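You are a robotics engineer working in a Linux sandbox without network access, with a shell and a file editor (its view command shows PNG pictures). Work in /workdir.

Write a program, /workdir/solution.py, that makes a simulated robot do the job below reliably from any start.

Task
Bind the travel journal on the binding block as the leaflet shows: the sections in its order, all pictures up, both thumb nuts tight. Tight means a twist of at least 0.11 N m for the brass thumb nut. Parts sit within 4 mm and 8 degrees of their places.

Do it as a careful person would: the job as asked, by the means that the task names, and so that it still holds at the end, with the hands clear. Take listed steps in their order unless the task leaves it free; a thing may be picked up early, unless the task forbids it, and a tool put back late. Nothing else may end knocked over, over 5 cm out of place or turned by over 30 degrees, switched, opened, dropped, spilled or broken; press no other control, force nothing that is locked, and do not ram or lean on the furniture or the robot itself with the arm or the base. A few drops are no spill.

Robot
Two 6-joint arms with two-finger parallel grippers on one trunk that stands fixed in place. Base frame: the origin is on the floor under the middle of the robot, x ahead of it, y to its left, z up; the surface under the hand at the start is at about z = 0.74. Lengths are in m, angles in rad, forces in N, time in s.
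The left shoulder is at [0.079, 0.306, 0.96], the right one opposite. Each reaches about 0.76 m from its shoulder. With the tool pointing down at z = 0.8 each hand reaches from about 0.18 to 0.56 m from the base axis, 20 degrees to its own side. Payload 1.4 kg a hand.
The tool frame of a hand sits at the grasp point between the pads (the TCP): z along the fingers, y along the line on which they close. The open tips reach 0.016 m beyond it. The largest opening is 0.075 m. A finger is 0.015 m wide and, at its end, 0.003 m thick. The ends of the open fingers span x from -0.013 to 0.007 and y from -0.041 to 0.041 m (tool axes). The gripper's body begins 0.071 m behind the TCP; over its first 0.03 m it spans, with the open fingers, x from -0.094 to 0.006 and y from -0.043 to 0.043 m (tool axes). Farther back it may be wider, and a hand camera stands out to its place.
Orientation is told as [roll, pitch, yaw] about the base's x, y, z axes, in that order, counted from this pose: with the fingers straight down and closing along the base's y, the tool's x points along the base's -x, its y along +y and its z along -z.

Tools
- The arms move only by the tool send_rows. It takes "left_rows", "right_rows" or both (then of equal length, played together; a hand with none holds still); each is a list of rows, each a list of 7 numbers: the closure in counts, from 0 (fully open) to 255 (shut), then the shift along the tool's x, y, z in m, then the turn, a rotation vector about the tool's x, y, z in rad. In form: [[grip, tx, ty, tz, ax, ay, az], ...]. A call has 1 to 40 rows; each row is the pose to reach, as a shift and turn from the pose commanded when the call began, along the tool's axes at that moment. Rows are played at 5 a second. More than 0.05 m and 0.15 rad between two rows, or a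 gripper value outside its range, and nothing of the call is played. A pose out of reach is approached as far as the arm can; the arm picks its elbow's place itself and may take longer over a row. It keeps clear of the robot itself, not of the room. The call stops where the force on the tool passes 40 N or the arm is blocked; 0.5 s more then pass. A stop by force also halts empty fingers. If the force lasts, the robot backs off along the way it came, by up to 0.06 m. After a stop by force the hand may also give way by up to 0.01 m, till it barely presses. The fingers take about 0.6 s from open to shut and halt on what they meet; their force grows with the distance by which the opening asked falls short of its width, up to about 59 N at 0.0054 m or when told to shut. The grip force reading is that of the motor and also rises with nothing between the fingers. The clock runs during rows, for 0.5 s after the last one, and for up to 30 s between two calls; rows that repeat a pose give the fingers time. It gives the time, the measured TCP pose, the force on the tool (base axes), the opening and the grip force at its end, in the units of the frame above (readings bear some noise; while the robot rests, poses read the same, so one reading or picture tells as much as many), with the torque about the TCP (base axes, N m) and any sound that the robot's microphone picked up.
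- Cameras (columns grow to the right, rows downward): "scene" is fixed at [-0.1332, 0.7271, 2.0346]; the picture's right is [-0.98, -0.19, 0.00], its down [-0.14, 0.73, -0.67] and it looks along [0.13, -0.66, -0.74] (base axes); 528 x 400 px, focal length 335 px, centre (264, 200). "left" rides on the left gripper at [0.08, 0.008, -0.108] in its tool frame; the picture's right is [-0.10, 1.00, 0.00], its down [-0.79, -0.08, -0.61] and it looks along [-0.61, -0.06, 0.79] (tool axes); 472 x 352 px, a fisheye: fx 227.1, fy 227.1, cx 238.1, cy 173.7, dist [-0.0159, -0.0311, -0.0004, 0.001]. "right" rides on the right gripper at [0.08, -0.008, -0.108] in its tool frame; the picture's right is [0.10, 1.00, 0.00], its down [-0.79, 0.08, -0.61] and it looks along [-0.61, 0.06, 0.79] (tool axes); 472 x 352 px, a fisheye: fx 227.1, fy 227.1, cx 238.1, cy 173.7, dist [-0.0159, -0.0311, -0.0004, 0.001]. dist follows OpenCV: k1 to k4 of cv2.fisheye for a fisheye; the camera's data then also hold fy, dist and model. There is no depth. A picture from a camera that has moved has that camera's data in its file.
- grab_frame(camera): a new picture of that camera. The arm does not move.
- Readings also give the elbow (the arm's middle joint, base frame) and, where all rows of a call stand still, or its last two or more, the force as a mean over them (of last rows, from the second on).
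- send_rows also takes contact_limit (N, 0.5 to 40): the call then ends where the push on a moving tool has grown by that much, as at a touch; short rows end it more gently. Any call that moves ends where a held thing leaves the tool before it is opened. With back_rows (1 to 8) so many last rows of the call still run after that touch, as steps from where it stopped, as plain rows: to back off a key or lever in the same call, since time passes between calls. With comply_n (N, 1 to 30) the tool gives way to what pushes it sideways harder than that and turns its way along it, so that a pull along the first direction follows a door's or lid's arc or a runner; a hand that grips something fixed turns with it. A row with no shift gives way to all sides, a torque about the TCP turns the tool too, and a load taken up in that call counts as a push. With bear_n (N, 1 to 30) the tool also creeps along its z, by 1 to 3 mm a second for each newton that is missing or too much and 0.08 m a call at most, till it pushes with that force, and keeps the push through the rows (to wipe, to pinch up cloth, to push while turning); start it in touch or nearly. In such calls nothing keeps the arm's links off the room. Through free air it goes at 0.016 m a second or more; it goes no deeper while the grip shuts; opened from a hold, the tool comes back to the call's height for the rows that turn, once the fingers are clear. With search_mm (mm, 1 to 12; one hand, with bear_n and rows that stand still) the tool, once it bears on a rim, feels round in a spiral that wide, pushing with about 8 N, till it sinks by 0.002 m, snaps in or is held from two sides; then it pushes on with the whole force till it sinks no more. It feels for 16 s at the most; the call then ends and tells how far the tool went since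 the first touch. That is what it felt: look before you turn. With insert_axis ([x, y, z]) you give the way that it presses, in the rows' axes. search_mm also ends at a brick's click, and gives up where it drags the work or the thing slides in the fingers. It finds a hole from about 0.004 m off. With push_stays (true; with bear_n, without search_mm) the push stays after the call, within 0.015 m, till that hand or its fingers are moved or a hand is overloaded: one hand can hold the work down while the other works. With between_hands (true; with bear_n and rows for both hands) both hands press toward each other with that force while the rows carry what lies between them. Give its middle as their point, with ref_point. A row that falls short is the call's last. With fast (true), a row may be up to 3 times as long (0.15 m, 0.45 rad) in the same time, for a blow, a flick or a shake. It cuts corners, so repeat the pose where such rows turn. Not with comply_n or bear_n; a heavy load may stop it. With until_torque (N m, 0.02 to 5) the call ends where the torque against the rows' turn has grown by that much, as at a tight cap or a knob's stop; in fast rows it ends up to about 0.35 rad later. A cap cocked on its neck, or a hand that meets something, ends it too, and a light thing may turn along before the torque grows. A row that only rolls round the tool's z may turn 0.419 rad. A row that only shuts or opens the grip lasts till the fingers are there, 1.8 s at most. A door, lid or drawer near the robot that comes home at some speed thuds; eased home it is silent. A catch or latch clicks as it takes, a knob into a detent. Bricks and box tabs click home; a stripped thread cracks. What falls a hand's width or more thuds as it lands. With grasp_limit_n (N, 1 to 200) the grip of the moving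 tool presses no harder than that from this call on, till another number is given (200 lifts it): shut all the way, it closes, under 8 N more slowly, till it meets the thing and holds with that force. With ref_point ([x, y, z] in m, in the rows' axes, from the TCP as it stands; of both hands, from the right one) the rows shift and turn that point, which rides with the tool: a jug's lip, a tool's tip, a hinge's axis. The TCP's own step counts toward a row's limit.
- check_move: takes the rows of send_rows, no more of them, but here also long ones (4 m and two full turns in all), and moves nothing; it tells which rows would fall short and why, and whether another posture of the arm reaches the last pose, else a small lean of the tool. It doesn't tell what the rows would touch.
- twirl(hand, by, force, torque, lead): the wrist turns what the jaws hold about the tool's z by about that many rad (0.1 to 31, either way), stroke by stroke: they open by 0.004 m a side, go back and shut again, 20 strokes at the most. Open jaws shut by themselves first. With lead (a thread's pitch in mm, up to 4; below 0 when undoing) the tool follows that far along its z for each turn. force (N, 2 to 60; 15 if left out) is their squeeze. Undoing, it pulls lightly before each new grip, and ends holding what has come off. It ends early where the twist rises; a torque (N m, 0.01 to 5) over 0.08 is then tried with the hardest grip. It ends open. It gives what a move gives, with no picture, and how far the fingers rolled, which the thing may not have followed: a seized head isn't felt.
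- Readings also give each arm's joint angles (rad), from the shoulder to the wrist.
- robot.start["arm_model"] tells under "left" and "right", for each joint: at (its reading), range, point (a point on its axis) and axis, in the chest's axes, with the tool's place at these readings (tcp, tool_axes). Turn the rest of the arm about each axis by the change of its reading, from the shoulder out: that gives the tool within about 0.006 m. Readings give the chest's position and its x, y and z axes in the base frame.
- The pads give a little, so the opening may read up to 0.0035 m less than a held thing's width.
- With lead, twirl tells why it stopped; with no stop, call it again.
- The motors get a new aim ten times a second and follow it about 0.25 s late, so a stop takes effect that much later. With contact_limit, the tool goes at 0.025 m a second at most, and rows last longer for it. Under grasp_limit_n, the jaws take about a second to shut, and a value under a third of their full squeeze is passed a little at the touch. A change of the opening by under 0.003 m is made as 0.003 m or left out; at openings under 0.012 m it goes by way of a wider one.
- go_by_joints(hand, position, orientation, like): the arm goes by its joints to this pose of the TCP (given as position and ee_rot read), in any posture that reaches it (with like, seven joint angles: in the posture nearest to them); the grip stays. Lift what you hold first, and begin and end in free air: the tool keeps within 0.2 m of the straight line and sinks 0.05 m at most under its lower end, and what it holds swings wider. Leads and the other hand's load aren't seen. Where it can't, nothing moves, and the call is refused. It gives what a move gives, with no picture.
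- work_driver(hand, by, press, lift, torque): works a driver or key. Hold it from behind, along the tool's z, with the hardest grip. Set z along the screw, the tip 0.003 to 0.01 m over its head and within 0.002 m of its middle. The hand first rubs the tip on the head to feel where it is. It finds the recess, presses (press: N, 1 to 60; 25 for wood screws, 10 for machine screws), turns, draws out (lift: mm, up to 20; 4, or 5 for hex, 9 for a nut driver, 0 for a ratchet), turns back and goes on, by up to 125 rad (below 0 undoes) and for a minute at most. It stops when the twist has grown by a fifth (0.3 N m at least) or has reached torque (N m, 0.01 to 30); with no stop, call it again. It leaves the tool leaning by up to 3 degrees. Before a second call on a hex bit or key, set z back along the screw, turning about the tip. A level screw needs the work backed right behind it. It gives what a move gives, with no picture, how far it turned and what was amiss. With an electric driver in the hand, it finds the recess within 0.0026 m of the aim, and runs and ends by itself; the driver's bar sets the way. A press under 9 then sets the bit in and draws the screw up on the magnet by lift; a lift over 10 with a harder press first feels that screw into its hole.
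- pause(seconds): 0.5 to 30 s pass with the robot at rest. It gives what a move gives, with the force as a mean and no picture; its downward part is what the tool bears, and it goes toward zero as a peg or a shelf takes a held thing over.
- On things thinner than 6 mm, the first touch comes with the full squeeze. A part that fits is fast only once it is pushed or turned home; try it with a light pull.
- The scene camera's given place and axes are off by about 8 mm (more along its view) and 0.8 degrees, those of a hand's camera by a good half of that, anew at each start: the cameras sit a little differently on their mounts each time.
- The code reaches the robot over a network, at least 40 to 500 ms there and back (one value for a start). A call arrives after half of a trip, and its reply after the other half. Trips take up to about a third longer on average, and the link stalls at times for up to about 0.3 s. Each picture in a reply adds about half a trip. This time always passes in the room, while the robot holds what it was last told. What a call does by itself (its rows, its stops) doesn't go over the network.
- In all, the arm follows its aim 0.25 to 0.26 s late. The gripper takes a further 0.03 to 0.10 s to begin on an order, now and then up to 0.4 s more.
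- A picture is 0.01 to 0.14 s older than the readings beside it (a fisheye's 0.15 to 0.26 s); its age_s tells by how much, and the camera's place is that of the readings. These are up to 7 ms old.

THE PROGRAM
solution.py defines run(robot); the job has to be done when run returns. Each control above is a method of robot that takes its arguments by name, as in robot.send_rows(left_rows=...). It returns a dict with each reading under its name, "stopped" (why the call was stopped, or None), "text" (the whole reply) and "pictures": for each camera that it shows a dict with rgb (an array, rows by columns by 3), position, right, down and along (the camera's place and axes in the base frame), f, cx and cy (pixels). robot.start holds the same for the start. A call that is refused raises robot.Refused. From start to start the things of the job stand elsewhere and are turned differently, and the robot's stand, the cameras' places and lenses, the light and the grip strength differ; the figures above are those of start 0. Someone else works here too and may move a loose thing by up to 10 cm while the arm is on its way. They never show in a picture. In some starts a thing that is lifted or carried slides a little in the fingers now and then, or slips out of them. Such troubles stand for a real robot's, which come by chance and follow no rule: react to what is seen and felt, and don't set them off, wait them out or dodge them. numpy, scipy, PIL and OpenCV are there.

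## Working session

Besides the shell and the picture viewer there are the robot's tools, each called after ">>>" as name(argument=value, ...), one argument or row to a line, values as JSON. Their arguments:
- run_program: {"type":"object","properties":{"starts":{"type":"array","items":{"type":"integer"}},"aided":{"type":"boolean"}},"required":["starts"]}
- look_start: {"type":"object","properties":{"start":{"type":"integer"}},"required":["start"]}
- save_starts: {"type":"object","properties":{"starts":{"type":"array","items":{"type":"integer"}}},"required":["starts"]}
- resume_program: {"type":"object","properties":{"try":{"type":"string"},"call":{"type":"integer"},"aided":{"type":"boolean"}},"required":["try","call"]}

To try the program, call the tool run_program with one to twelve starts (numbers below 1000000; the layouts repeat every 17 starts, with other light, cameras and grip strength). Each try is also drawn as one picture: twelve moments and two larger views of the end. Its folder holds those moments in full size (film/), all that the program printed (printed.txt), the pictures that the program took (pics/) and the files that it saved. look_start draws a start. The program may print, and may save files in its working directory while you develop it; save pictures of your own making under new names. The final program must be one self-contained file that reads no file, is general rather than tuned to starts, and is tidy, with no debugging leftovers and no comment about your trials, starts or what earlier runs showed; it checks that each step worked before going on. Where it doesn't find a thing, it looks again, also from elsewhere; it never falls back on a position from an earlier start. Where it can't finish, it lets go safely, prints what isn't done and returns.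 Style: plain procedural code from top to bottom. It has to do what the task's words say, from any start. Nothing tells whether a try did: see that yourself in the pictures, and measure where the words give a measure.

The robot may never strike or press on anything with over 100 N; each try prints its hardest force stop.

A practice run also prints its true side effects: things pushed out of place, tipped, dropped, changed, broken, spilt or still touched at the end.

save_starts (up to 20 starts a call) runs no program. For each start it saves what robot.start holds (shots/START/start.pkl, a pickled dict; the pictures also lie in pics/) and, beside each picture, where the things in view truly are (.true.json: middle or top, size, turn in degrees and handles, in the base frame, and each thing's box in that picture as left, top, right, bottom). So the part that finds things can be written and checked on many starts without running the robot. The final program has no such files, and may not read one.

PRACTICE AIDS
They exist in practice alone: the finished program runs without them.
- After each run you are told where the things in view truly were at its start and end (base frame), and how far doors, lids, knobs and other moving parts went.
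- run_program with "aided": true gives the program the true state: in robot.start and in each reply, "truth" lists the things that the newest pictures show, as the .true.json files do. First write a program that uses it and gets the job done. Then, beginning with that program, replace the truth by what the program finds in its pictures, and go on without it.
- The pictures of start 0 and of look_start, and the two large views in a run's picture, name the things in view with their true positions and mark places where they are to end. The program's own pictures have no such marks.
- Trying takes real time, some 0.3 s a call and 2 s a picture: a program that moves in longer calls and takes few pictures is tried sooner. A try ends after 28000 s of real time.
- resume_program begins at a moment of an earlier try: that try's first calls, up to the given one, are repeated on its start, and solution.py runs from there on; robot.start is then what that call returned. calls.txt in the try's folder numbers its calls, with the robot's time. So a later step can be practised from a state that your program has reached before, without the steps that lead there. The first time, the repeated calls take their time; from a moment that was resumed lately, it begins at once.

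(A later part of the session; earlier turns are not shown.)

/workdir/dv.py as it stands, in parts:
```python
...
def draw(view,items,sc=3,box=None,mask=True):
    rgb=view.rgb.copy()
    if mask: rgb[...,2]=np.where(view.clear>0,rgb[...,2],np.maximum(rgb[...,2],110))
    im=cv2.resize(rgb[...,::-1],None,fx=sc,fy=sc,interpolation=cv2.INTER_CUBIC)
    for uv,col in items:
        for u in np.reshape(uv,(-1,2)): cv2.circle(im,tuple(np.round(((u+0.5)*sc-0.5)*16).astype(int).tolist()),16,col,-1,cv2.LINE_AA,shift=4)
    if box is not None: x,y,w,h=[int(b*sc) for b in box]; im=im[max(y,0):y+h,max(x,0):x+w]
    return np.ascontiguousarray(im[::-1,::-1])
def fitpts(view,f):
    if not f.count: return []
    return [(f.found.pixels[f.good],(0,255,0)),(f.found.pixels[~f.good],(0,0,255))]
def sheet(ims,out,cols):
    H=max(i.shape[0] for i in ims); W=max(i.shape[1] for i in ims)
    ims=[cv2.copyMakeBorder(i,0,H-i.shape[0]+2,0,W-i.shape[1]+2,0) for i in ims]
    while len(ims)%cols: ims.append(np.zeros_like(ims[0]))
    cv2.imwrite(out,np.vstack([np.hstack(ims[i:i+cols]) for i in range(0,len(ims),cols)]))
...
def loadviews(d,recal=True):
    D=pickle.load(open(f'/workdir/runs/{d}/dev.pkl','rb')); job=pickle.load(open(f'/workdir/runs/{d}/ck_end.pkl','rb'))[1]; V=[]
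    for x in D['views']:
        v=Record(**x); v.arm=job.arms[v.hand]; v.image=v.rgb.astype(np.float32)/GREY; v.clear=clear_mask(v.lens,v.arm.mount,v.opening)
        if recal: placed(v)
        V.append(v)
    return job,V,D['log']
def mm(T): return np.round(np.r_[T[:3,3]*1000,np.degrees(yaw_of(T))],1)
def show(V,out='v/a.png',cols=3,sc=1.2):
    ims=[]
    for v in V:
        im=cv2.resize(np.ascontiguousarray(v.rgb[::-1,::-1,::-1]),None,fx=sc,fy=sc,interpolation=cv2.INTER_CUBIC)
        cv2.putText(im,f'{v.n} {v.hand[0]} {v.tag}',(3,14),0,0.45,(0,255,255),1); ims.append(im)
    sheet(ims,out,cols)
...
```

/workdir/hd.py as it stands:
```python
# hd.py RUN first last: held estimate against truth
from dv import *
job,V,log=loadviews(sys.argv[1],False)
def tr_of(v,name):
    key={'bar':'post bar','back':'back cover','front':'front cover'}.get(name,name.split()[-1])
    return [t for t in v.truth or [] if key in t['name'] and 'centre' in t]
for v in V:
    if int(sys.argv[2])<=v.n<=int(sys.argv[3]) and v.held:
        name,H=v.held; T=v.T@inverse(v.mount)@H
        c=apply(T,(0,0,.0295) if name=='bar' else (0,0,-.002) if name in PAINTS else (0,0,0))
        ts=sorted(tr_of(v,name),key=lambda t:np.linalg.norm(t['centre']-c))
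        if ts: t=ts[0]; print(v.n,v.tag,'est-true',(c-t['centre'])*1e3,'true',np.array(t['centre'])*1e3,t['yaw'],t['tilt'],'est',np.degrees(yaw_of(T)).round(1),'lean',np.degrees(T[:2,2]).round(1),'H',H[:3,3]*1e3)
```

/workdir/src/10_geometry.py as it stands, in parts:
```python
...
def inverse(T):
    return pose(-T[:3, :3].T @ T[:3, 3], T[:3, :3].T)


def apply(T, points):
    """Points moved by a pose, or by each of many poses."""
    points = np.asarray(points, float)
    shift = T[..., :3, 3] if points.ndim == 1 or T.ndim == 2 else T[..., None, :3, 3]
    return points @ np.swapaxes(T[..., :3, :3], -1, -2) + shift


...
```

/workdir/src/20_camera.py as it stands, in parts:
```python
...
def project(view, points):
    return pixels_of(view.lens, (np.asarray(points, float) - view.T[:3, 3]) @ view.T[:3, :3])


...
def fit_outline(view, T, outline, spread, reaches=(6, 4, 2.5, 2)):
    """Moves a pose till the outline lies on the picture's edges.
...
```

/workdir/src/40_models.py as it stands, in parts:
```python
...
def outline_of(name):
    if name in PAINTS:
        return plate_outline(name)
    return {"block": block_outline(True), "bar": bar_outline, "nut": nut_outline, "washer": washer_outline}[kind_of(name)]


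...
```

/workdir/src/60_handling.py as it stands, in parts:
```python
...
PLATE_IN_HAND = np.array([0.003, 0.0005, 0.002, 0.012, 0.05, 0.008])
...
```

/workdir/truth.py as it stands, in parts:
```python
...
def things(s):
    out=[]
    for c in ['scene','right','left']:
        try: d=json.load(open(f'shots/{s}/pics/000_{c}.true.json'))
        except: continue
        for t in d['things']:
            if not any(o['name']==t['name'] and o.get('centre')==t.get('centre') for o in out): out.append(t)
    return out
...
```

```bash
cd /workdir && cat > sv.py <<'E'
# sv.py RUN n1 n2 ... [c=cols] [s=scale]: show views by call number
from dv import *
job,V,log=loadviews(sys.argv[1],False); a=sys.argv[2:]
o={x.split('=')[0]:float(x.split('=')[1]) for x in a if '=' in x}; ns=[int(x) for x in a if '=' not in x]
show([min(V,key=lambda v:abs(v.n-n)) for n in ns],cols=int(o.get('c',3)),sc=o.get('s',1.0))
E
python sv.py 026_start14 309 315 339 364 426 440; python hd.py 026_start14 300 445 | cut -c1-170; sed -n '/ 512 /,$p' runs/026_start14/trace.txt | grep -v "fit_outline\|settle\|plan_move" | sed -n 1,40p | cut -c1-130
```

```text
307 pick:first washer est-true [-0.01 -1.03  0.32] true [ 381. -322.  778.] 91.0 0 est 0.0 lean [ 0.2 -0.1] H [-0.72  0.   10.48]
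309 look_at_block:first washer est-true [ 2.39 -1.73  0.97] true [405.  99. 848.] 121.0 1 est 30.2 lean [ 0.2 -0.1] H [-1.52  0.05 10.34]
315 look_at_block:first washer est-true [ 1.81 -0.82  2.17] true [410. 101. 852.] 121.0 2 est 30.0 lean [-1.  -0.8] H [-1.51  0.07 10.34]
321 look_at_block:first washer est-true [1.27 0.05 2.26] true [408. 100. 847.] 121.0 3 est 30.0 lean [-0.2 -0.2] H [-1.5   0.11 10.34]
326 look_at_block:first washer est-true [1.4  0.05 2.78] true [407. 102. 847.] 120.0 14 est 30.1 lean [-0.1  0. ] H [-1.53  0.14 10.34]
332 look_at_block:first washer est-true [ 1.92 -0.74  1.88] true [408. 100. 848.] 120.0 14 est 29.9 lean [ 0.1 -0.1] H [-2.15  0.27 10.23]
339 look_at_block:first washer est-true [ 1.41 -0.31  1.86] true [406. 100. 849.] 120.0 15 est 30.1 lean [-0.3  0.1] H [-2.18  0.27 10.23]
362 pick:first washer est-true [-0.07 -2.09  0.24] true [350. 156. 762.] -40.0 179 est 10.8 lean [0.4 0. ] H [ 0.92  0.   15.43]
364 look_at_block:first washer est-true [ 1.64 -1.25  0.65] true [409. 106. 848.] -66.0 179 est -14.9 lean [ 0.3 -0. ] H [-0.95 -0.09 15.75]
387 pick:second washer est-true [-0.2   0.35  0.86] true [ 429. -322.  778.] 90.0 0 est 0.0 lean [0.1 0. ] H [-0.86  0.    9.65]
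389 look_at_block:second washer est-true [ 1.39 -1.96  2.05] true [370.  88. 848.] 121.0 1 est 30.3 lean [ 0.6 -0.4] H [-2.14 -0.06  9.66]
424 pick:first nut est-true [-1.06  0.05  6.94] true [ 211. -135.  766.] -150.0 0 est 0.2 lean [-0.4 -0.2] H [-1.39  0.   12.69]
426 look_at_block:first nut est-true [0.51 0.51 5.42] true [411.  92. 845.] 120.0 1 est -90.1 lean [-0.3  0.5] H [-0.66 -0.1  12.95]
432 look_at_block:first nut est-true [0.09 0.39 6.06] true [410.  90. 837.] 119.0 2 est -90.1 lean [0.  1.1] H [-0.66 -0.1  12.95]
442 look_at_block:first nut est-true [-0.65  0.99  6.45] true [411.  90. 839.] 119.0 1 est -90.0 lean [0.  0.8] H [-0.5  -0.39 13.  ]
 512   1184  see_held  -> 0.0003941
 512   1184  see block 0.15 -> <407.0 26.2 771.5 y-74.3 l0.0>
 512   1184  look_at_block  -> (,<406.7 26.4 771.0 y-74.3 l0.0>)
 520   1199  enter  -> 0.006836
 520   1199  !! put_nut: the first nut does not go over its post
 520   1199 free_hands 
 523   1205  put_down 
 525   1212   see_held  -> 0.00409
 528   1221 put_nut first nut [-73.  18.   0.]
 528   1221  pick first nut L c0.3 p[0. 0. 0.] t10 r0 y135
 531   1232   fit_small  -> fit s0.34 v1.00 m0.14 <332.9 -16.5 746.8 y-99.7 l0.0>
 531   1232   see first nut -> None
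 531   1232   pick -> False
 531   1232  inspect_small first nut
 534   1244   fit_small  -> fit s0.32 v1.00 m0.00 <333.4 -16.9 746.6 y-99.5 l0.0>
 537   1255   fit_small  -> fit s0.39 v1.00 m0.00 <333.5 -17.4 746.9 y-99.8 l0.0>
 537   1255   inspect_small -> False
 548   1288  likely_places (,,,) first nut -> ()
 578   1354  likely_places . first nut -> (<657.2 93.3 809.5 y-0.0 l0.0>,<350.4 70.8 759.3 y6.7 l89.9>,<657.2 93.3 809.5 y-0.0 l0.
 578   1354  inspect_small first nut
 581   1372   fit_small  -> fit s0.45 v1.00 m0.40 <656.6 96.5 807.8 y-0.2 l0.0>
 583   1377   fit_small  -> fit s0.63 v1.00 m0.63 <659.1 94.9 807.7 y-0.2 l0.0>
 585   1381   fit_small  -> fit s0.34 v1.00 m0.00 <681.6 117.3 746.4 y0.0 l0.0>
 585   1381   inspect_small -> False
 585   1381  inspect_small first nut
 587   1388   fit_small  -> fit s0.93 v1.00 m0.84 <351.0 69.2 758.8 y-2.7 l90.0>
 589   1394   fit_small  -> fit s0.68 v1.00 m0.68 <353.8 69.7 759.1 y3.3 l89.9>
 589   1394   inspect_small -> True
 589   1394  pick first nut L c2.8 p[0. 0. 0.] t40 r0 y0 via<348.0 156.0 753.4 y-100.0 l17.2>
 591   1401   fit_small  -> fit s0.45 v1.00 m0.20 <351.8 69.8 765.6 y4.5 l90.0>
 591   1401   see first nut -> None
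 591   1401   pick -> False
 591   1401  inspect_small first nut
 593   1407   fit_small  -> fit s0.89 v1.00 m0.80 <350.9 70.9 764.5 y-7.3 l90.0>
 595   1413   fit_small  -> fit s0.46 v0.97 m0.27 <351.8 70.3 765.3 y-7.5 l90.0>
 597   1418   fit_small  -> fit s0.61 v1.00 m0.55 <352.2 69.7 764.6 y-13.9 l90.0>
 597   1418   inspect_small -> True
 597   1418  pick first nut L c5.3 p[0. 0. 0.] t45 r0 y10 via<278.1 53.2 756.5 y-100.0 l8.6>
 599   1425   fit_small  -> fit s0.45 v1.00 m0.12 <349.4 70.9 765.2 y-21.6 l90.0>
 599   1425   see first nut -> None
```

View /workdir/v/a.png

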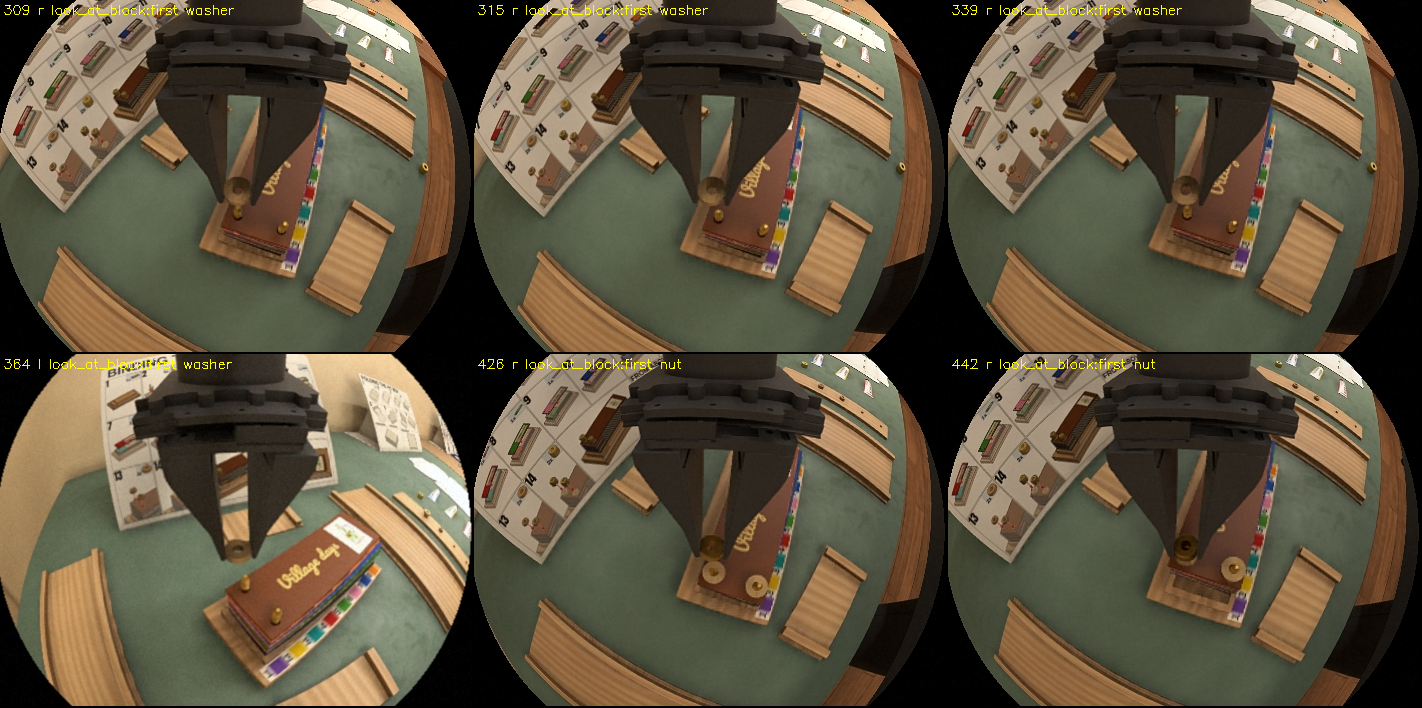

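```bash
cd /workdir && awk '$1>=309 && $1<=322' runs/026_start14/trace.txt | cut -c1-120; awk '$1==389 || $1==426' runs/026_start14/trace.txt | cut -c1-120; sed -n 1,219p src/40_models.py | sed -n '1,140p'
```

```text
 309    753  see_held  -> 2.846e-05
 309    753  fit_outline  -> fit s0.84 v0.40 m0.00 <405.9 30.6 769.7 y-74.4 l0.1>
 309    753  fit_outline  -> fit s0.87 v0.40 m0.00 <406.4 30.6 769.2 y-74.5 l0.8>
 309    753  fit_outline  -> fit s0.85 v0.40 m0.00 <405.8 30.7 769.8 y-74.4 l0.1>
 309    753  see block 0.15 -> <405.8 30.7 769.8 y-74.4 l0.0>
 309    753  fit_outline  -> fit s0.62 v1.00 m0.00 <384.9 100.3 765.8 y-75.6 l0.1>
 309    753  look_at_block  -> (,<404.9 30.1 769.9 y-74.4 l0.0>)
 312    759  settle  -> 0.6858
 313    762  enter  -> 0.007143
 315    765  see_held  -> 3.681e-05
 315    765  fit_outline  -> fit s0.81 v0.31 m0.00 <406.0 32.1 770.4 y-74.6 l0.0>
 315    765  fit_outline  -> fit s0.82 v0.33 m0.00 <405.7 32.5 771.2 y-74.6 l0.1>
 315    765  fit_outline  -> fit s0.83 v0.30 m0.00 <406.0 32.2 770.3 y-74.6 l0.0>
 315    765  see block 0.15 -> <406.0 32.2 770.3 y-74.6 l0.0>
 315    765  fit_outline  -> fit s0.31 v1.00 m0.00 <387.2 104.0 766.3 y-75.2 l0.1>
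 315    765  look_at_block  -> (,<406.0 32.2 770.3 y-74.6 l0.0>)
 318    772  settle  -> 0.8649
 319    775  enter  -> 0.006097
 321    778  see_held  -> 4.621e-05
 321    778  fit_outline  -> fit s0.90 v0.35 m0.00 <405.8 32.6 770.8 y-74.5 l0.0>
 321    778  fit_outline  -> fit s0.86 v0.36 m0.00 <405.6 32.8 771.5 y-74.4 l0.2>
 321    778  fit_outline  -> fit s0.92 v0.35 m0.00 <405.7 32.5 770.9 y-74.4 l0.1>
 321    778  see block 0.15 -> <405.7 32.5 770.9 y-74.4 l0.0>
 321    778  fit_outline  -> fit s0.62 v1.00 m0.00 <387.6 102.2 767.0 y-73.7 l0.1>
 321    778  look_at_block  -> (,<406.8 31.9 770.6 y-74.4 l0.0>)
 389    932  see_held  -> 7.317e-05
 389    932  fit_outline  -> fit s0.97 v0.28 m0.00 <407.7 25.2 771.3 y-74.2 l0.2>
 389    932  fit_outline  -> fit s0.97 v0.28 m0.00 <407.6 25.9 771.7 y-74.0 l0.7>
 389    932  fit_outline  -> fit s0.97 v0.28 m0.00 <407.6 25.2 771.2 y-74.2 l0.2>
 389    932  see block 0.15 -> <407.6 25.2 771.2 y-74.2 l0.0>
 389    932  fit_outline  -> fit s0.88 v1.00 m0.00 <388.5 95.7 767.3 y-74.6 l0.1>
 389    932  look_at_block  -> (,<408.2 25.3 770.8 y-74.1 l0.0>)
 426   1031  see_held  -> 0
 426   1031  fit_outline  -> fit s1.00 v0.33 m0.00 <407.2 25.8 770.0 y-74.2 l0.1>
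 426   1031  fit_outline  -> fit s1.00 v0.33 m0.00 <407.3 25.5 770.0 y-74.0 l1.3>
 426   1031  fit_outline  -> fit s1.00 v0.33 m0.00 <407.2 25.7 770.0 y-74.2 l0.1>
 426   1031  see block 0.15 -> <407.2 25.7 770.0 y-74.2 l0.0>
 426   1031  fit_outline  -> fit s0.50 v1.00 m0.00 <387.3 96.4 766.0 y-73.8 l0.0>
 426   1031  look_at_block  -> (,<407.2 25.7 770.0 y-74.2 l0.0>)


# ---------------------------------------------------------------- what the things look like

TABLE_Z, REST_Z, BLOCK_Z = 0.74, 0.754, 0.77
SECTION_PAINTS = {"purple": (150, 97, 180), "yellow": (250, 202, 46), "teal": (53, 161, 152), "red": (232, 66, 54),
                  "green": (94, 156, 58), "pink": (262, 182, 199), "blue": (66, 98, 179), "orange": (264, 155, 66)}
PAINTS = dict(SECTION_PAINTS, back=(66, 58, 53), front=(148, 82, 42))
LIKE = {name: like_paint(np.array(colour), spread=0.08) for name, colour in PAINTS.items()}
LIKE_NEAR = {name: like_paint(np.array(colour), 0.45, 1.6, 0.08, (0, 45, 70)) for name, colour in PAINTS.items()}
LIKE_WOOD = like_paint(np.array((225, 172, 113)), 0.62, 1.4, 0.07)
LIKE_PAPER = like_paint(np.array((250, 236, 205)), 0.7, 1.4, 0.12)

# A plate is a section or a cover. Its frame lies in the middle of its top, x from the holes to the free end.
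PLATE_HALF = np.array([0.085, 0.0279])
HOLES = np.array([(-0.073, 0.018, 0), (-0.073, -0.018, 0)])
PICTURES = dict({name: (-0.0225, 0.0783, -0.0203, 0.0203) for name in SECTION_PAINTS}, front=(0.0377, 0.0725, -0.024, 0.024))


def thickness(name):
    return 0.004 if name in SECTION_PAINTS else 0.0035


def box_edges(u0, u1, v0, v1, z, sense, like, sigma=0.35, trim=0.002):
    """The four sides of a level rectangle; sense is 1 where like() rates its inside and -1 its outside."""
    return [line_edge((u0 + trim, v0, z), (u1 - trim, v0, z), (0, -sense, 0), like, sigma=sigma),
            line_edge((u0 + trim, v1, z), (u1 - trim, v1, z), (0, sense, 0), like, sigma=sigma),
            line_edge((u0, v0 + trim, z), (u0, v1 - trim, z), (-sense, 0, 0), like, sigma=sigma),
            line_edge((u1, v0 + trim, z), (u1, v1 - trim, z), (sense, 0, 0), like, sigma=sigma)]


def plate_outline(name, holes=True):
    like, (length, width) = LIKE_NEAR[name], PLATE_HALF

    def outline(eye):
        edges = box_edges(-length, length, -width, width, 0, 1, like)
        for edge in edges:
            facing = (eye - edge.points[0]) @ edge.outward[0] / max(eye[2], 0.01)
            if facing > 0:
                edge.sigma = 0.35 + min(1.5 * facing, 1.0)
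                if name == "back":
                    edge.points[:, 2] = -0.003
                elif name != "front":
                    edge.points[edge.points[:, 0] > -0.05, 2] = -0.003
        if holes:
            edges += [arc_edge(hole, 0.0033, np.arange(8) * np.pi / 4, -1, like, 0.5) for hole in HOLES]
        if name in PICTURES:
            edges += box_edges(*PICTURES[name], 0, -1, like)
        return edges
    return outline


def plate_marks(name):
    points = patch(-0.081, 0.081, -0.024, 0.024)
    marks = [(LIKE[name], border(-0.092, 0.092, -0.036, 0.036), -0.7)]
    if name in PICTURES:
        u0, u1, _, v1 = PICTURES[name]
        printed = (points[:, 0] > u0 - 0.002) & (points[:, 0] < u1 + 0.002) & (np.abs(points[:, 1]) < v1 + 0.002)
        marks.append((LIKE[name], points[printed][::2], -0.4))
        points = points[~printed]
    return [(LIKE[name], points, 1.0)] + marks


# The block's frame is that of a plate's underside when the plate lies in its place.
BLOCK_HALF, BLOCK_BASE = np.array([0.102, 0.05]), -0.012
POCKET = pose((-0.073, 0, -0.004))
POCKET_HALF = np.array([0.0099, 0.028])
SWATCHES = np.array([(-0.0801 + 0.02405 * k, -0.0407, BLOCK_BASE + 0.0004) for k in range(8)])


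def facing(edges, eye, least):
    """Those edges whose outer side the eye is on."""
    return [e for e in edges if (eye - e.points[0]) @ e.outward[0] > least]


def block_outline(bare):
    def outline(eye):
        length, width = BLOCK_HALF
        rim = box_edges(-length, length, -width, width, BLOCK_BASE - 0.0005, 1, like_brighter)[1:]
        edges = [e for e in rim if not facing([e], eye, 0.004)]
        for u, v, z in SWATCHES:
            edges += box_edges(u - 0.0068, u + 0.0068, v - 0.0058, v + 0.0058, z, -1, like_brighter, 0.4)
        if bare:
            (u, _, _), (du, dv) = POCKET[:3, 3], POCKET_HALF
            edges += facing(box_edges(u - du, u + du, -dv, dv, 0, -1, like_brighter, 0.3), eye, 0.004)
            edges += facing(box_edges(-0.09, 0, -0.03, 0.03, 0, 1, like_brighter, 0.3)[2:3], eye, 0.02)
        return edges
    return outline


def block_marks():
    digits = SWATCHES - (0.012, 0, 0)
    return [(LIKE_WOOD, patch(-0.096, 0.096, -0.022, 0.044, 0.011), 1.0), (LIKE_WOOD, SWATCHES, -0.3),
            (LIKE_PAPER, np.vstack([digits + (0, v, 0) for v in (-0.004, 0.004)]), 0.4),
            (LIKE_WOOD, border(-0.115, 0.115, -0.063, 0.063), -0.8)]


# The bar's frame lies in the middle of its underside, a nut's and a washer's in their middle; z is the bore.
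BAR_HALF, BAR_THICKNESS = np.array([0.009, 0.027]), 0.004
POST_Y, POST_RADIUS, POST_TOP, POST_FLAT = 0.018, 0.0027, 0.06, 0.0012
NUT_RADIUS, NUT_HEIGHT = 0.0073, 0.013
WASHER_RADIUS, WASHER_HEIGHT = 0.009, 0.005


def box_corners(low, high):
    return np.array([(x, y, z) for x in (low[0], high[0]) for y in (low[1], high[1]) for z in (low[2], high[2])])


def rod_edges(centre, radius, z0, z1, eye, like, sigma=0.35):
    """The two sides of an upright rod as the eye sees them."""
    across = np.cross(UP, unit((eye - centre) * (1, 1, 0)))
    return [line_edge(centre + s * radius * across + z0 * UP, centre + s * radius * across + z1 * UP, s * across,
                      like, 0.003, sigma) for s in (1, -1)]


def arc_toward(eye, count, span):
    return np.arctan2(eye[1], eye[0]) + np.linspace(-span, span, count)


def post_edges(eye, lowest):
    edges = []
    for y in (POST_Y, -POST_Y):
        foot, tip = np.array([0, y, 0]), np.array([0, y, POST_TOP])
        across = unit(np.cross(UP, eye - tip))
        tip = tip + 0.7 * POST_FLAT * np.cross(UP, across) * np.sign(eye[2] - POST_TOP)
        edges += rod_edges(foot, POST_RADIUS, lowest, POST_TOP - 0.005, eye, like_brass)
        edges.append(line_edge(tip - 0.0007 * across, tip + 0.0007 * across, np.cross(eye - tip, across), like_any))
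    return edges


def bar_outline(eye):
    edges = post_edges(eye, 0.012)
    face, back = (BAR_THICKNESS, 0) if eye[2] > 0 else (0, BAR_THICKNESS)
    for edge in box_edges(-BAR_HALF[0], BAR_HALF[0], -BAR_HALF[1], BAR_HALF[1], face, 1, like_brass, trim=0.0025):
        steep = (eye - edge.points[0]) @ edge.outward[0] / abs(eye[2])
        if steep > 0:
            edge.points[:, 2] = back if steep > 1.2 else 0.7 * face + 0.3 * back
            edge.sigma = 0.35 + min(steep, 0.6)
        edges.append(edge)
    return edges
```

```bash
cd /workdir && awk '$1>=330 && $1<=560' runs/026_start2/trace.txt | grep -v "plan_move\|fit_outline\|see block\|inspect_plate" | cut -c1-118 | awk '{ $2=""; print }' | head -150
```

```text
331  see pink -> None
331  pick -> False
333  pick pink R c1.6 p[18. 0. 0.] t24 r0 y180
335  see pink -> <546.8 -192.7 755.5 y-97.3 l3.1>
339  settle -> 3.936
341  pick -> False
343  pick pink R c1.6 p[0. 0. 0.] t33 r0 y180
345  see pink -> <546.6 -193.2 756.0 y-97.4 l2.4>
349  settle -> 1.502
350  shut -> 55.2
352  see_held -> 0.002417
352  pick -> True
354  see_held -> 0.0007429
354  look_at_block -> (,<507.5 14.7 770.1 y-96.8 l0.0>)
358  settle -> 0.1663
359  see_held -> 0.0001283
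360  enter -> 0.0083
363  see_held -> 0.00459
363  look_at_block -> (,<507.6 14.6 770.1 y-96.8 l0.0>)
364  settle -> 0.3598
365  see_held -> 0.0005305
366  enter -> 0.01077
369  see_held -> 0.0002468
369  look_at_block -> (,<507.0 14.8 770.0 y-96.8 l0.0>)
372  settle -> 0.9551
373  see_held -> 0.0004067
374  enter -> 0.009959
377  see_held -> 0.001108
377  look_at_block -> (,<507.2 14.8 770.1 y-96.8 l0.0>)
384  settle -> 0.7271
385  see_held -> 0.0004118
386  enter -> 0.01116
389  see_held -> 0.0002103
389  look_at_block -> (,<506.9 14.3 769.9 y-96.8 l0.0>)
396  settle -> 1.375
397  see_held -> 0.0005887
398  enter -> 0.01062
401  see_held -> 0.0003952
401  look_at_block -> (,<507.3 14.7 770.1 y-96.8 l0.0>)
403  settle -> 0.4997
404  see_held -> 0.0001125
405  enter -> 0.009128
408  see_held -> 0.003259
408  look_at_block -> (,<506.8 14.2 769.9 y-96.8 l0.0>)
414  settle -> 0.8626
415  see_held -> 0.0004736
416  enter -> 0.01146
419  see_held -> 0.0007364
419  look_at_block -> (,<506.9 14.6 770.0 y-96.8 l0.0>)
426  settle -> 2.545
427  see_held -> 0.0004123
428  enter -> 0.01139
431  see_held -> 0.0006977
431  look_at_block -> (,<506.9 15.0 770.1 y-96.8 l0.0>)
432  settle -> 0.4242
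433  see_held -> 0.0005355
434  enter -> 0.01019
437  see_held -> 0.002156
437  look_at_block -> (,<507.0 15.6 769.8 y-96.8 l0.0>)
440  settle -> 0.9377
441  see_held -> 0.0004079
442  enter -> 0.007563
443  !! lay_plate: the pink does not go over the posts
443  free_hands
446  put_down
448  see_held -> 0.008657
451  lay_plate pink
451  pick pink R c1.5 p[-18. 0. 0.] t33 r0 y180
453  see pink -> <458.6 -193.2 757.3 y-90.2 l0.0>
456  settle -> 0.4207
457  shut -> 55.2
459  see_held -> 0.002669
459  pick -> True
461  see_held -> 0.0001298
461  look_at_block -> (,<506.3 14.1 769.8 y-96.8 l0.0>)
462  settle -> 0.9874
463  see_held -> 0.0001299
464  enter -> -0.002755
467  plate_is_down R pink <0.0 0.0 27.5 y0.0 l0.0>
468  plate_is_down -> True
468  ## checkpoint 8
468  lay_plate blue
468  pick blue L c1.4 p[-18. 0. 0.] t-12 r0 y180
471  see blue -> <485.4 287.7 758.3 y-107.4 l0.0>
475  settle -> 1.44
476  shut -> 55.3
478  see_held -> 0.004759
478  pick -> True
480  see_held -> 0.0001093
480  look_at_block -> (,<505.8 14.9 769.9 y-96.8 l0.0>)
484  settle -> 0.4908
485  see_held -> 0.0004912
486  enter -> 0.003533
487  !! lay_plate: the blue sticks on the posts
487  free_hands
489  put_down
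491  see_held -> 0.01121
495  lay_plate blue
495  pick blue L c1.3 p[-18. 0. 0.] t-24 r0 y180
497  see blue -> <392.6 312.5 758.3 y-107.4 l0.0>
499  settle -> 0.784
500  shut -> 55.3
502  see_held -> 0.000688
502  pick -> True
504  see_held -> 0.0007165
504  look_at_block -> (,<506.6 15.0 770.0 y-96.8 l0.0>)
509  settle -> 0.8943
510  see_held -> 0.001526
511  settle -> 0.2512
512  see_held -> 0.0002929
513  enter -> -0.002618
516  plate_is_down L blue <0.0 0.0 31.5 y0.0 l0.0>
517  plate_is_down -> True
517  ## checkpoint 9
517  lay_plate orange
517  pick orange L c1.4 p[-33. 0. 0.] t39 r0 y-0
520  see orange -> <373.7 -194.9 758.0 y-90.0 l0.0>
521  settle -> 0.9809
522  shut -> 55.2
524  see_held -> 0.002123
524  pick -> True
526  see_held -> 0.0006594
526  look_at_block -> (,<507.3 16.2 770.1 y-96.6 l0.0>)
528  settle -> 0.1333
529  see_held -> 0.0006709
530  enter -> -0.001059
533  plate_is_down L orange <0.0 0.0 35.5 y0.0 l0.0>
534  plate_is_down -> True
534  ## checkpoint 10
534  lay_plate front
534  plan_slide front -> None
534  pick front L c4.0 p[-73. 0. 0.] t39 r9 y-0
536  see front -> <636.6 31.9 756.9 y-77.8 l0.0>
538  settle -> 0.3786
539  shut -> 54.9
541  see_held -> 0.002512
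541  pick -> True
543  see_held -> 0.008298
543  look_at_block -> (,<507.2 15.9 767.8 y-96.4 l0.0>)
550  settle -> 1.103
551  see_held -> 0.0002937
552  enter -> -0.001729
554  plate_is_down L front <0.0 0.0 39.0 y0.0 l0.0>
557  plate_is_down -> False
557  !! lay_plate: the front does not lie on the stack
557  free_hands
559  lay_plate front
```

```bash
cd /workdir && awk '$1>=258 && $1<=310' runs/026_start6/trace.txt | grep -v "plan_move\|fit_outline\|see block\|inspect_plate" | cut -c1-118 | awk '{ $2=""; print }' | head -50; python hd.py 026_start6 258 310 | cut -c1-170
```

```text
259  see orange -> <298.5 -151.1 757.6 y-89.0 l0.0>
262  settle -> 0.4984
263  shut -> 55.4
265  see_held -> 0.002057
265  pick -> True
267  see_held -> 0.0004668
267  look_at_block -> (,<408.0 71.7 771.0 y-91.9 l0.0>)
274  settle -> 1.794
275  see_held -> 0.001038
276  enter -> 0.002943
277  !! lay_plate: the orange sticks on the posts
277  free_hands
280  put_down
282  see_held -> 0.01418
285  lay_plate orange
285  pick orange L c0.9 p[-33. 0. 0.] t24 r0 y-0
288  see orange -> <387.6 -147.1 759.5 y-88.4 l0.0>
292  settle -> 0.9507
293  shut -> 55.4
295  see_held -> 0.005537
295  pick -> True
297  see_held -> 0.0006333
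297  look_at_block -> (,<408.4 71.1 770.1 y-91.3 l0.0>)
304  settle -> 1.712
305  see_held -> 0.0006523
306  enter -> 0.000339
309  plate_is_down L orange <0.0 0.0 35.5 y0.0 l0.0>
310  plate_is_down -> True
310  ## checkpoint 10
310  lay_plate front
310  pick front L c0.5 p[-18. 0. 0.] t24 r0 y-0
265 pick:orange est-true [1.48 0.49 0.15] true [ 296. -152.  775.] -89.0 0 est -89.0 lean [0.2 0.2] H [-0.86  0.   11.07]
267 look_at_block:orange est-true [ 0.69 -0.01  2.94] true [316.  72. 832.] -92.0 1 est -91.6 lean [-0.  0.] H [-2.58 -0.02 10.68]
275 lay_plate:orange est-true [-0.95  1.46  3.13] true [410.  72. 829.] -92.0 1 est -92.0 lean [-0.3 -0.5] H [-2.63 -0.02 10.92]
282 put_down:orange est-true [-0.85 -0.16  0.16] true [ 385. -150.  772.] -89.0 9 est -88.8 lean [0.4 0.2] H [-2.44 -0.03 10.44]
295 pick:orange est-true [1.72 2.49 4.76] true [ 386. -148.  772.] -90.0 0 est -88.4 lean [-0. -0.] H [-31.46  -0.02  23.94]
297 look_at_block:orange est-true [ 1.31 -0.01  0.79] true [316.  75. 835.] -92.0 1 est -91.5 lean [ 0.2 -0.3] H [-35.17  -1.02  25.12]
305 lay_plate:orange est-true [ 0.69 -0.25  0.11] true [408.  71. 833.] -91.0 0 est -91.3 lean [-0.1  0.4] H [-35.01  -0.97  25.11]
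```

```bash
cd /workdir && python hd.py 026_start2 350 560 | cut -c1-170 | sed 's/look_at_block/lab/;s/lay_plate/lp/' | awk 'NR<14 || NR>20'; python sv.py 026_start2 354 359 365 543 551 554
```

```text
352 pick:pink est-true [ 0.5  -4.38  0.25] true [ 547. -189.  774.] -97.0 1 est -97.4 lean [ 1.7 -1.7] H [-0.46  0.   10.14]
354 lab:pink est-true [ 0.82 -5.41  1.9 ] true [416.  30. 833.] -97.0 2 est -96.8 lean [0.3 0.4] H [-0.65 -0.36  9.04]
359 lp:pink est-true [-0.67 -4.94  1.88] true [509.  20. 830.] -97.0 1 est -96.7 lean [-0.  -0.4] H [-1.08 -0.37  9.27]
363 lab:pink est-true [ 0.29 -4.29  1.1 ] true [417.  29. 835.] -97.0 0 est -97.0 lean [0.1 0.3] H [-1.05 -0.32  9.3 ]
365 lp:pink est-true [ 0.08 -6.39  2.56] true [508.  21. 827.] -96.0 0 est -96.7 lean [-0.6 -0.3] H [ 0.3  -0.03  6.45]
369 lab:pink est-true [-0.14 -7.15  2.7 ] true [416.  32. 832.] -96.0 1 est -96.8 lean [0.1 0.4] H [ 0.3  -0.01  6.48]
373 lp:pink est-true [ 0.31 -6.61  3.24] true [507.  20. 828.] -96.0 0 est -96.8 lean [-0.4 -0.4] H [ 0.3  -0.03  6.44]
377 lab:pink est-true [ 0.24 -7.13  2.79] true [416.  32. 832.] -96.0 1 est -96.8 lean [0.2 0.5] H [0.29 0.02 6.43]
385 lp:pink est-true [-0.4 -6.6  3. ] true [509.  24. 828.] -96.0 1 est -96.9 lean [-0.5  0.2] H [ 0.35 -0.07  6.46]
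389 lab:pink est-true [-0.57 -6.87  3.21] true [417.  32. 831.] -97.0 1 est -96.8 lean [0.3 0.5] H [0.37 0.08 6.47]
397 lp:pink est-true [-0.46 -6.58  2.33] true [510.  21. 828.] -96.0 0 est -96.8 lean [-0.6 -0.3] H [0.35 0.03 6.49]
401 lab:pink est-true [-0.29 -7.34  3.27] true [418.  32. 832.] -97.0 1 est -96.9 lean [0.1 0.3] H [0.31 0.07 6.54]
404 lp:pink est-true [-0.51 -6.48  2.5 ] true [507.  22. 828.] -96.0 0 est -96.7 lean [-0.  -0.5] H [0.38 0.05 6.55]
441 lp:pink est-true [ 0.07 -7.34  2.62] true [508.  24. 831.] -97.0 1 est -97.0 lean [-0.2 -0.3] H [ 0.64 -0.14  6.9 ]
448 put_down:pink est-true [-1.63 -6.71  0.51] true [ 462. -189.  769.] -90.0 3 est -90.0 lean [0.2 0.1] H [0.68 0.01 6.95]
459 pick:pink est-true [1.39 1.82 0.14] true [ 457. -195.  773.] -90.0 1 est -90.2 lean [0.1 0. ] H [14.2  -0.02  1.29]
461 lab:pink est-true [-1.09 -1.94  0.99] true [418.  28. 834.] -96.0 0 est -96.6 lean [0.3 0.4] H [14.97 -0.17 -0.85]
463 lp:pink est-true [ 0.19 -0.52  1.86] true [506.  14. 826.] -97.0 0 est -97.1 lean [-0.2 -0.1] H [15.02 -0.17 -0.9 ]
478 pick:blue est-true [1.45 3.03 3.48] true [488. 286. 776.] -107.0 0 est -107.4 lean [-0.7 -0.1] H [16.3  -0.01 13.93]
480 lab:blue est-true [-0.78  0.67 -0.07] true [419.  24. 836.] -97.0 1 est -97.0 lean [-0.  -0.2] H [17.8  -0.01 17.19]
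485 lp:blue est-true [ 3.55 -2.06  0.41] true [502.  17. 829.] -97.0 1 est -97.0 lean [ 0.5 -0.2] H [17.81 -0.07 17.22]
491 put_down:blue est-true [-0.37 -0.49  2.25] true [395. 313. 769.] -108.0 7 est -107.7 lean [ 0.2 -0.1] H [17.83 -0.03 17.34]
502 pick:blue est-true [1.22 0.89 0.43] true [396. 313. 776.] -107.0 0 est -107.4 lean [-0.4 -0.1] H [16.29  0.   17.73]
504 lab:blue est-true [ 0.01  0.34 -0.63] true [415.  27. 835.] -97.0 1 est -97.0 lean [ 0.3 -0.5] H [16.05  0.01 18.09]
510 lp:blue est-true [ 0.76  0.27 -0.1 ] true [507.  15. 831.] -97.0 1 est -96.7 lean [-0.3  0.1] H [15.96 -0.06 18.22]
512 lp:blue est-true [ 0.24 -0.03 -0.14] true [507.  15. 830.] -97.0 0 est -96.7 lean [-0.3 -0.4] H [16.3   0.04 17.8 ]
524 pick:orange est-true [ 1.72 -0.98  1.15] true [ 373. -195.  775.] -90.0 0 est -90.0 lean [0.  0.1] H [-26.36  -0.06  32.93]
526 lab:orange est-true [ 2.43 -0.73 -0.65] true [418.  29. 836.] -97.0 0 est -96.6 lean [-0.4 -0.4] H [-27.5   -0.3   34.06]
529 lp:orange est-true [ 1.94  0.02 -0.18] true [506.  16. 831.] -96.0 0 est -96.6 lean [-0.2 -0.2] H [-27.15  -0.27  33.66]
541 pick:front est-true [ 5.53 -1.13  2.16] true [631.  33. 772.] -78.0 1 est -77.8 lean [-0.  0.] H [-58.86   0.3   55.49]
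543 lab:front est-true [0.72 0.12 1.44] true [416.  28. 830.] -97.0 3 est -96.8 lean [ 0.3 -0.9] H [-58.98   0.36  57.25]
551 lp:front est-true [-0.04 -0.91 -0.84] true [507.  17. 827.] -96.0 0 est -96.3 lean [-0.  -0.3] H [-56.56  -0.09  59.97]
```

View /workdir/v/a.png

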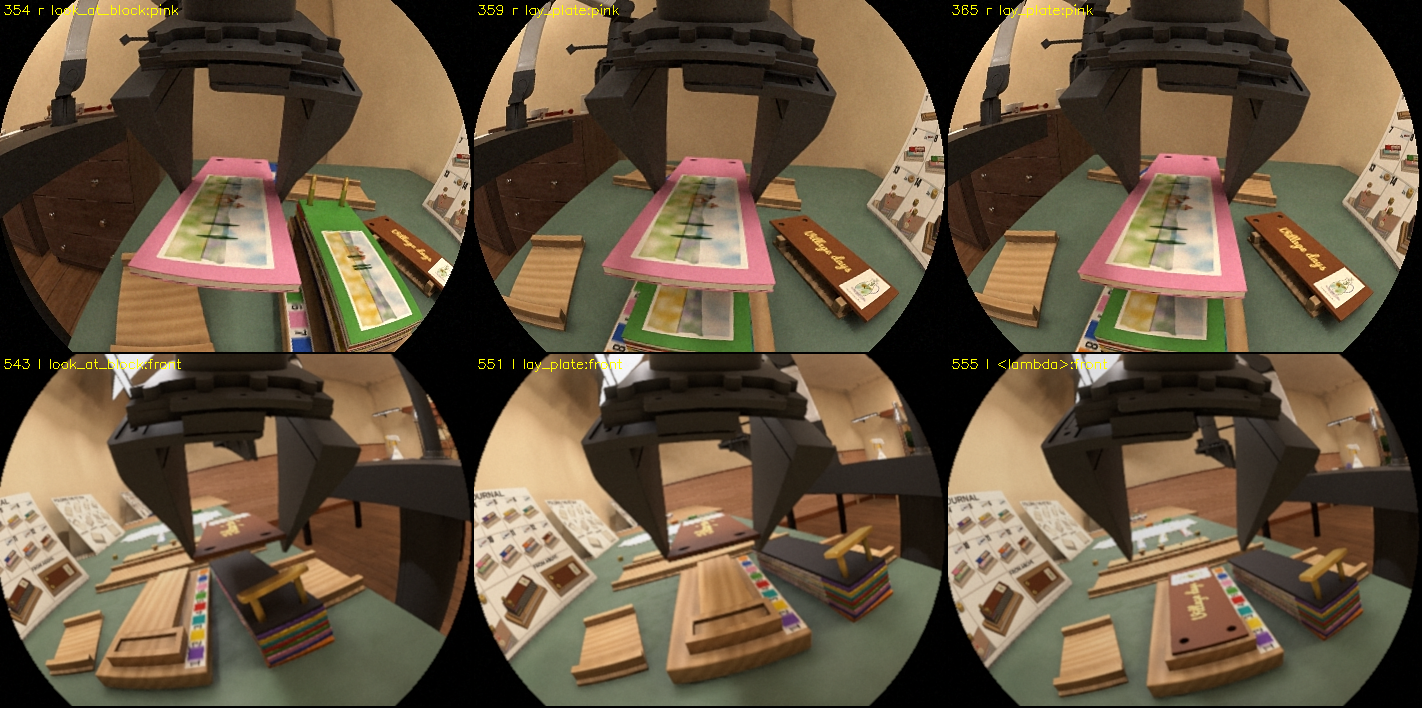

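```bash
cd /workdir && python sv.py 026_start2 533 534 536 541 c=4 s=0.75; cat > a.py <<'E'
from dv import *
job,V,log=loadviews('026_start2',False)
for n,k,kw,r in log:
    if 529<=n<=543 and 'left_position' in r: print(n,k,r['time'],r['left_position'],r['left_ee_rot'],r['left_contact_force'],r['left_elbow'],len(kw.get('left_rows',[])),len(kw.get('right_rows',[])), r['text'].splitlines()[0][:60])
E
python a.py; ls runs/026_start2 runs/026_start2/film | head -30
```

```text
530 send_rows 1288.3 [0.5151, 0.0589, 0.8235] [-0.073, -0.674, -1.655] [-0.1, -0.2, 0.5] [0.2911, 0.2149, 1.0959] 12 0 time: 1288.3
531 send_rows 1290.5 [0.5141, 0.0596, 0.8132] [-0.075, -0.674, -1.655] [0.8, 0.2, 0.8] [0.292, 0.215, 1.095] 7 0 time: 1290.5
532 send_rows 1292.2 [0.516, 0.0584, 0.8156] [-0.07, -0.676, -1.656] [-0.3, 0.1, -0.8] [0.293, 0.215, 1.094] 4 0 time: 1292.2
533 send_rows 1294.6 [0.5183, 0.0577, 0.8452] [-0.07, -0.676, -1.656] [0.4, 1.1, -2.2] [0.2908, 0.2151, 1.096] 8 0 time: 1294.6
535 send_rows 1299.8 [0.6109, 0.1149, 0.7707] [0.096, -0.639, -1.43] [-5.2, 0.8, 0.2] [0.321, 0.2379, 1.0511] 18 0 time: 1299.8
537 send_rows 1303.6 [0.619, 0.1123, 0.7535] [0.117, -0.646, -1.45] [-6.9, 1.9, 3.6] [0.326, 0.237, 1.0352] 12 0 time: 1303.6
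538 send_rows 1305.0 [0.623, 0.1112, 0.7557] [0.145, -0.653, -1.473] [0.5, -1.1, -1.1] [0.3249, 0.237, 1.0361] 3 0 time: 1305.0
539 send_rows 1307.3 [0.6223, 0.1115, 0.7556] [0.143, -0.651, -1.473] [0.3, -0.2, 0.4] [0.3249, 0.237, 1.037] 7 0 time: 1307.3
540 send_rows 1309.6 [0.6211, 0.1111, 0.7731] [0.133, -0.649, -1.466] [-0.6, -0.4, -0.8] [0.3231, 0.237, 1.0431] 7 0 time: 1309.6
542 send_rows 1317.2 [0.426, 0.1098, 0.8349] [0.126, -0.663, -1.801] [1.0, 0.6, 1.4] [0.199, 0.254, 1.192] 30 0 time: 1317.2
runs/026_start2:
calls.txt
ck_0.pkl
ck_1.pkl
ck_10.pkl
ck_11.pkl
ck_12.pkl
ck_2.pkl
ck_3.pkl
ck_4.pkl
ck_5.pkl
ck_6.pkl
ck_7.pkl
ck_8.pkl
ck_9.pkl
ck_end.pkl
dev.pkl
film
film.png
pics
printed.txt
solution.py
trace.txt

runs/026_start2/film:
00_0s.png
01_58s.png
02_147s.png
03_244s.png
04_382s.png
```

View /workdir/v/a.png

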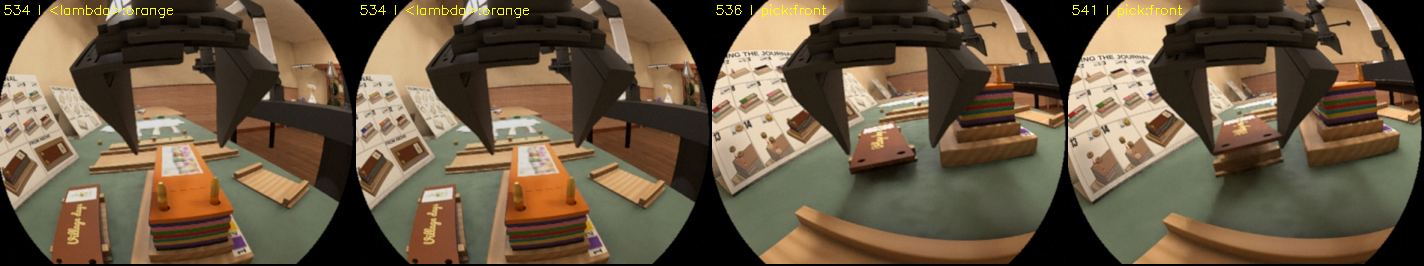

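```bash
cd /workdir && cat > a.py <<'E'
from dv import *
job,V,log=loadviews('026_start2',False)
ims=[]
for n in (335,365,463):
    v=[v for v in V if v.n==n][0]
    if v.held: T=v.T@inverse(v.mount)@v.held[1]
    else: T=v.things['pink']
    f=fit_outline(v,T,outline_of('pink'),PLATE_IN_HAND,(3,2))
    E=outline_of('pink')(apply(inverse(f.T),v.T[:3,3]))
    print(n,f.support,f.seen,mm(f.T),[ (k,int((f.found.edge[f.good]==k).sum()),len(e.points)) for k,e in enumerate(E)])
    ims.append(draw(v,[(project(v,apply(f.T,np.vstack([e.points for e in E]))),(255,0,0))]+fitpts(v,f),sc=3,box=(150,35,190,175),mask=False))
sheet(ims,'v/a.png',3)
E
python a.py; awk '$1>=318 && $1<=333' runs/026_start2/trace.txt | grep -v plan_move | cut -c1-120
```

```text
335 0.59375 1.0 [ 547.3 -191.4  754.4  -97. ] [(0, 15, 42), (1, 34, 42), (2, 13, 13), (3, 0, 13), (4, 8, 8), (5, 8, 8), (6, 13, 24), (7, 11, 24), (8, 3, 9), (9, 9, 9)]
365 0.8260869565217391 0.8385416666666666 [508.   14.6 831.5 -96.7] [(0, 28, 42), (1, 25, 42), (2, 13, 13), (3, 0, 13), (4, 7, 8), (5, 8, 8), (6, 18, 24), (7, 18, 24), (8, 7, 9), (9, 9, 9)]
463 0.9245283018867925 0.828125 [506.2  13.5 829.8 -97.1] [(0, 31, 42), (1, 28, 42), (2, 13, 13), (3, 4, 13), (4, 8, 8), (5, 8, 8), (6, 22, 24), (7, 22, 24), (8, 2, 9), (9, 9, 9)]
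 319    795  plate_is_down L green <0.0 0.0 23.5 y0.0 l0.0>
 320    795   fit_outline  -> fit s0.90 v1.00 m0.00 <509.4 14.9 793.0 y-96.7 l1.0>
 320    795   plate_is_down -> True
 320    795 ## checkpoint 7
 320    795 lay_plate pink
 320    795  plan_slide pink -> c[0. 0. 0.] d[-1000.      1.9    -0. ] l0.085 short-0.008
 320    795  slide pink [0. 0. 0.] [-1000.      1.9    -0. ] 0.085
 320    795   plan_hook  -> R <668.5 -196.3 768.6 y89.9 l24.0> <578.5 -196.1 768.6 y89.9 l24.0>
 325    812   settle  -> 3.3
 327    819   inspect_plate pink
 329    826    fit_outline  -> fit s0.71 v0.99 m0.00 <551.1 -189.9 755.2 y-95.7 l3.4>
 329    826    inspect_plate -> True
 329    826  pick pink R c1.5 p[-18.   0.   0.] t33 r0 y180
 331    832   fit_outline  -> fit s0.54 v0.88 m0.00 <548.0 -188.5 753.6 y-97.2 l3.3>
 331    832   see pink -> None
 331    832   pick -> False
 331    832  inspect_plate pink
 333    839   fit_outline  -> fit s0.75 v0.99 m0.00 <548.9 -191.4 755.1 y-95.7 l3.5>
 333    839   inspect_plate -> True
 333    839  pick pink R c1.6 p[18.  0.  0.] t24 r0 y180
```

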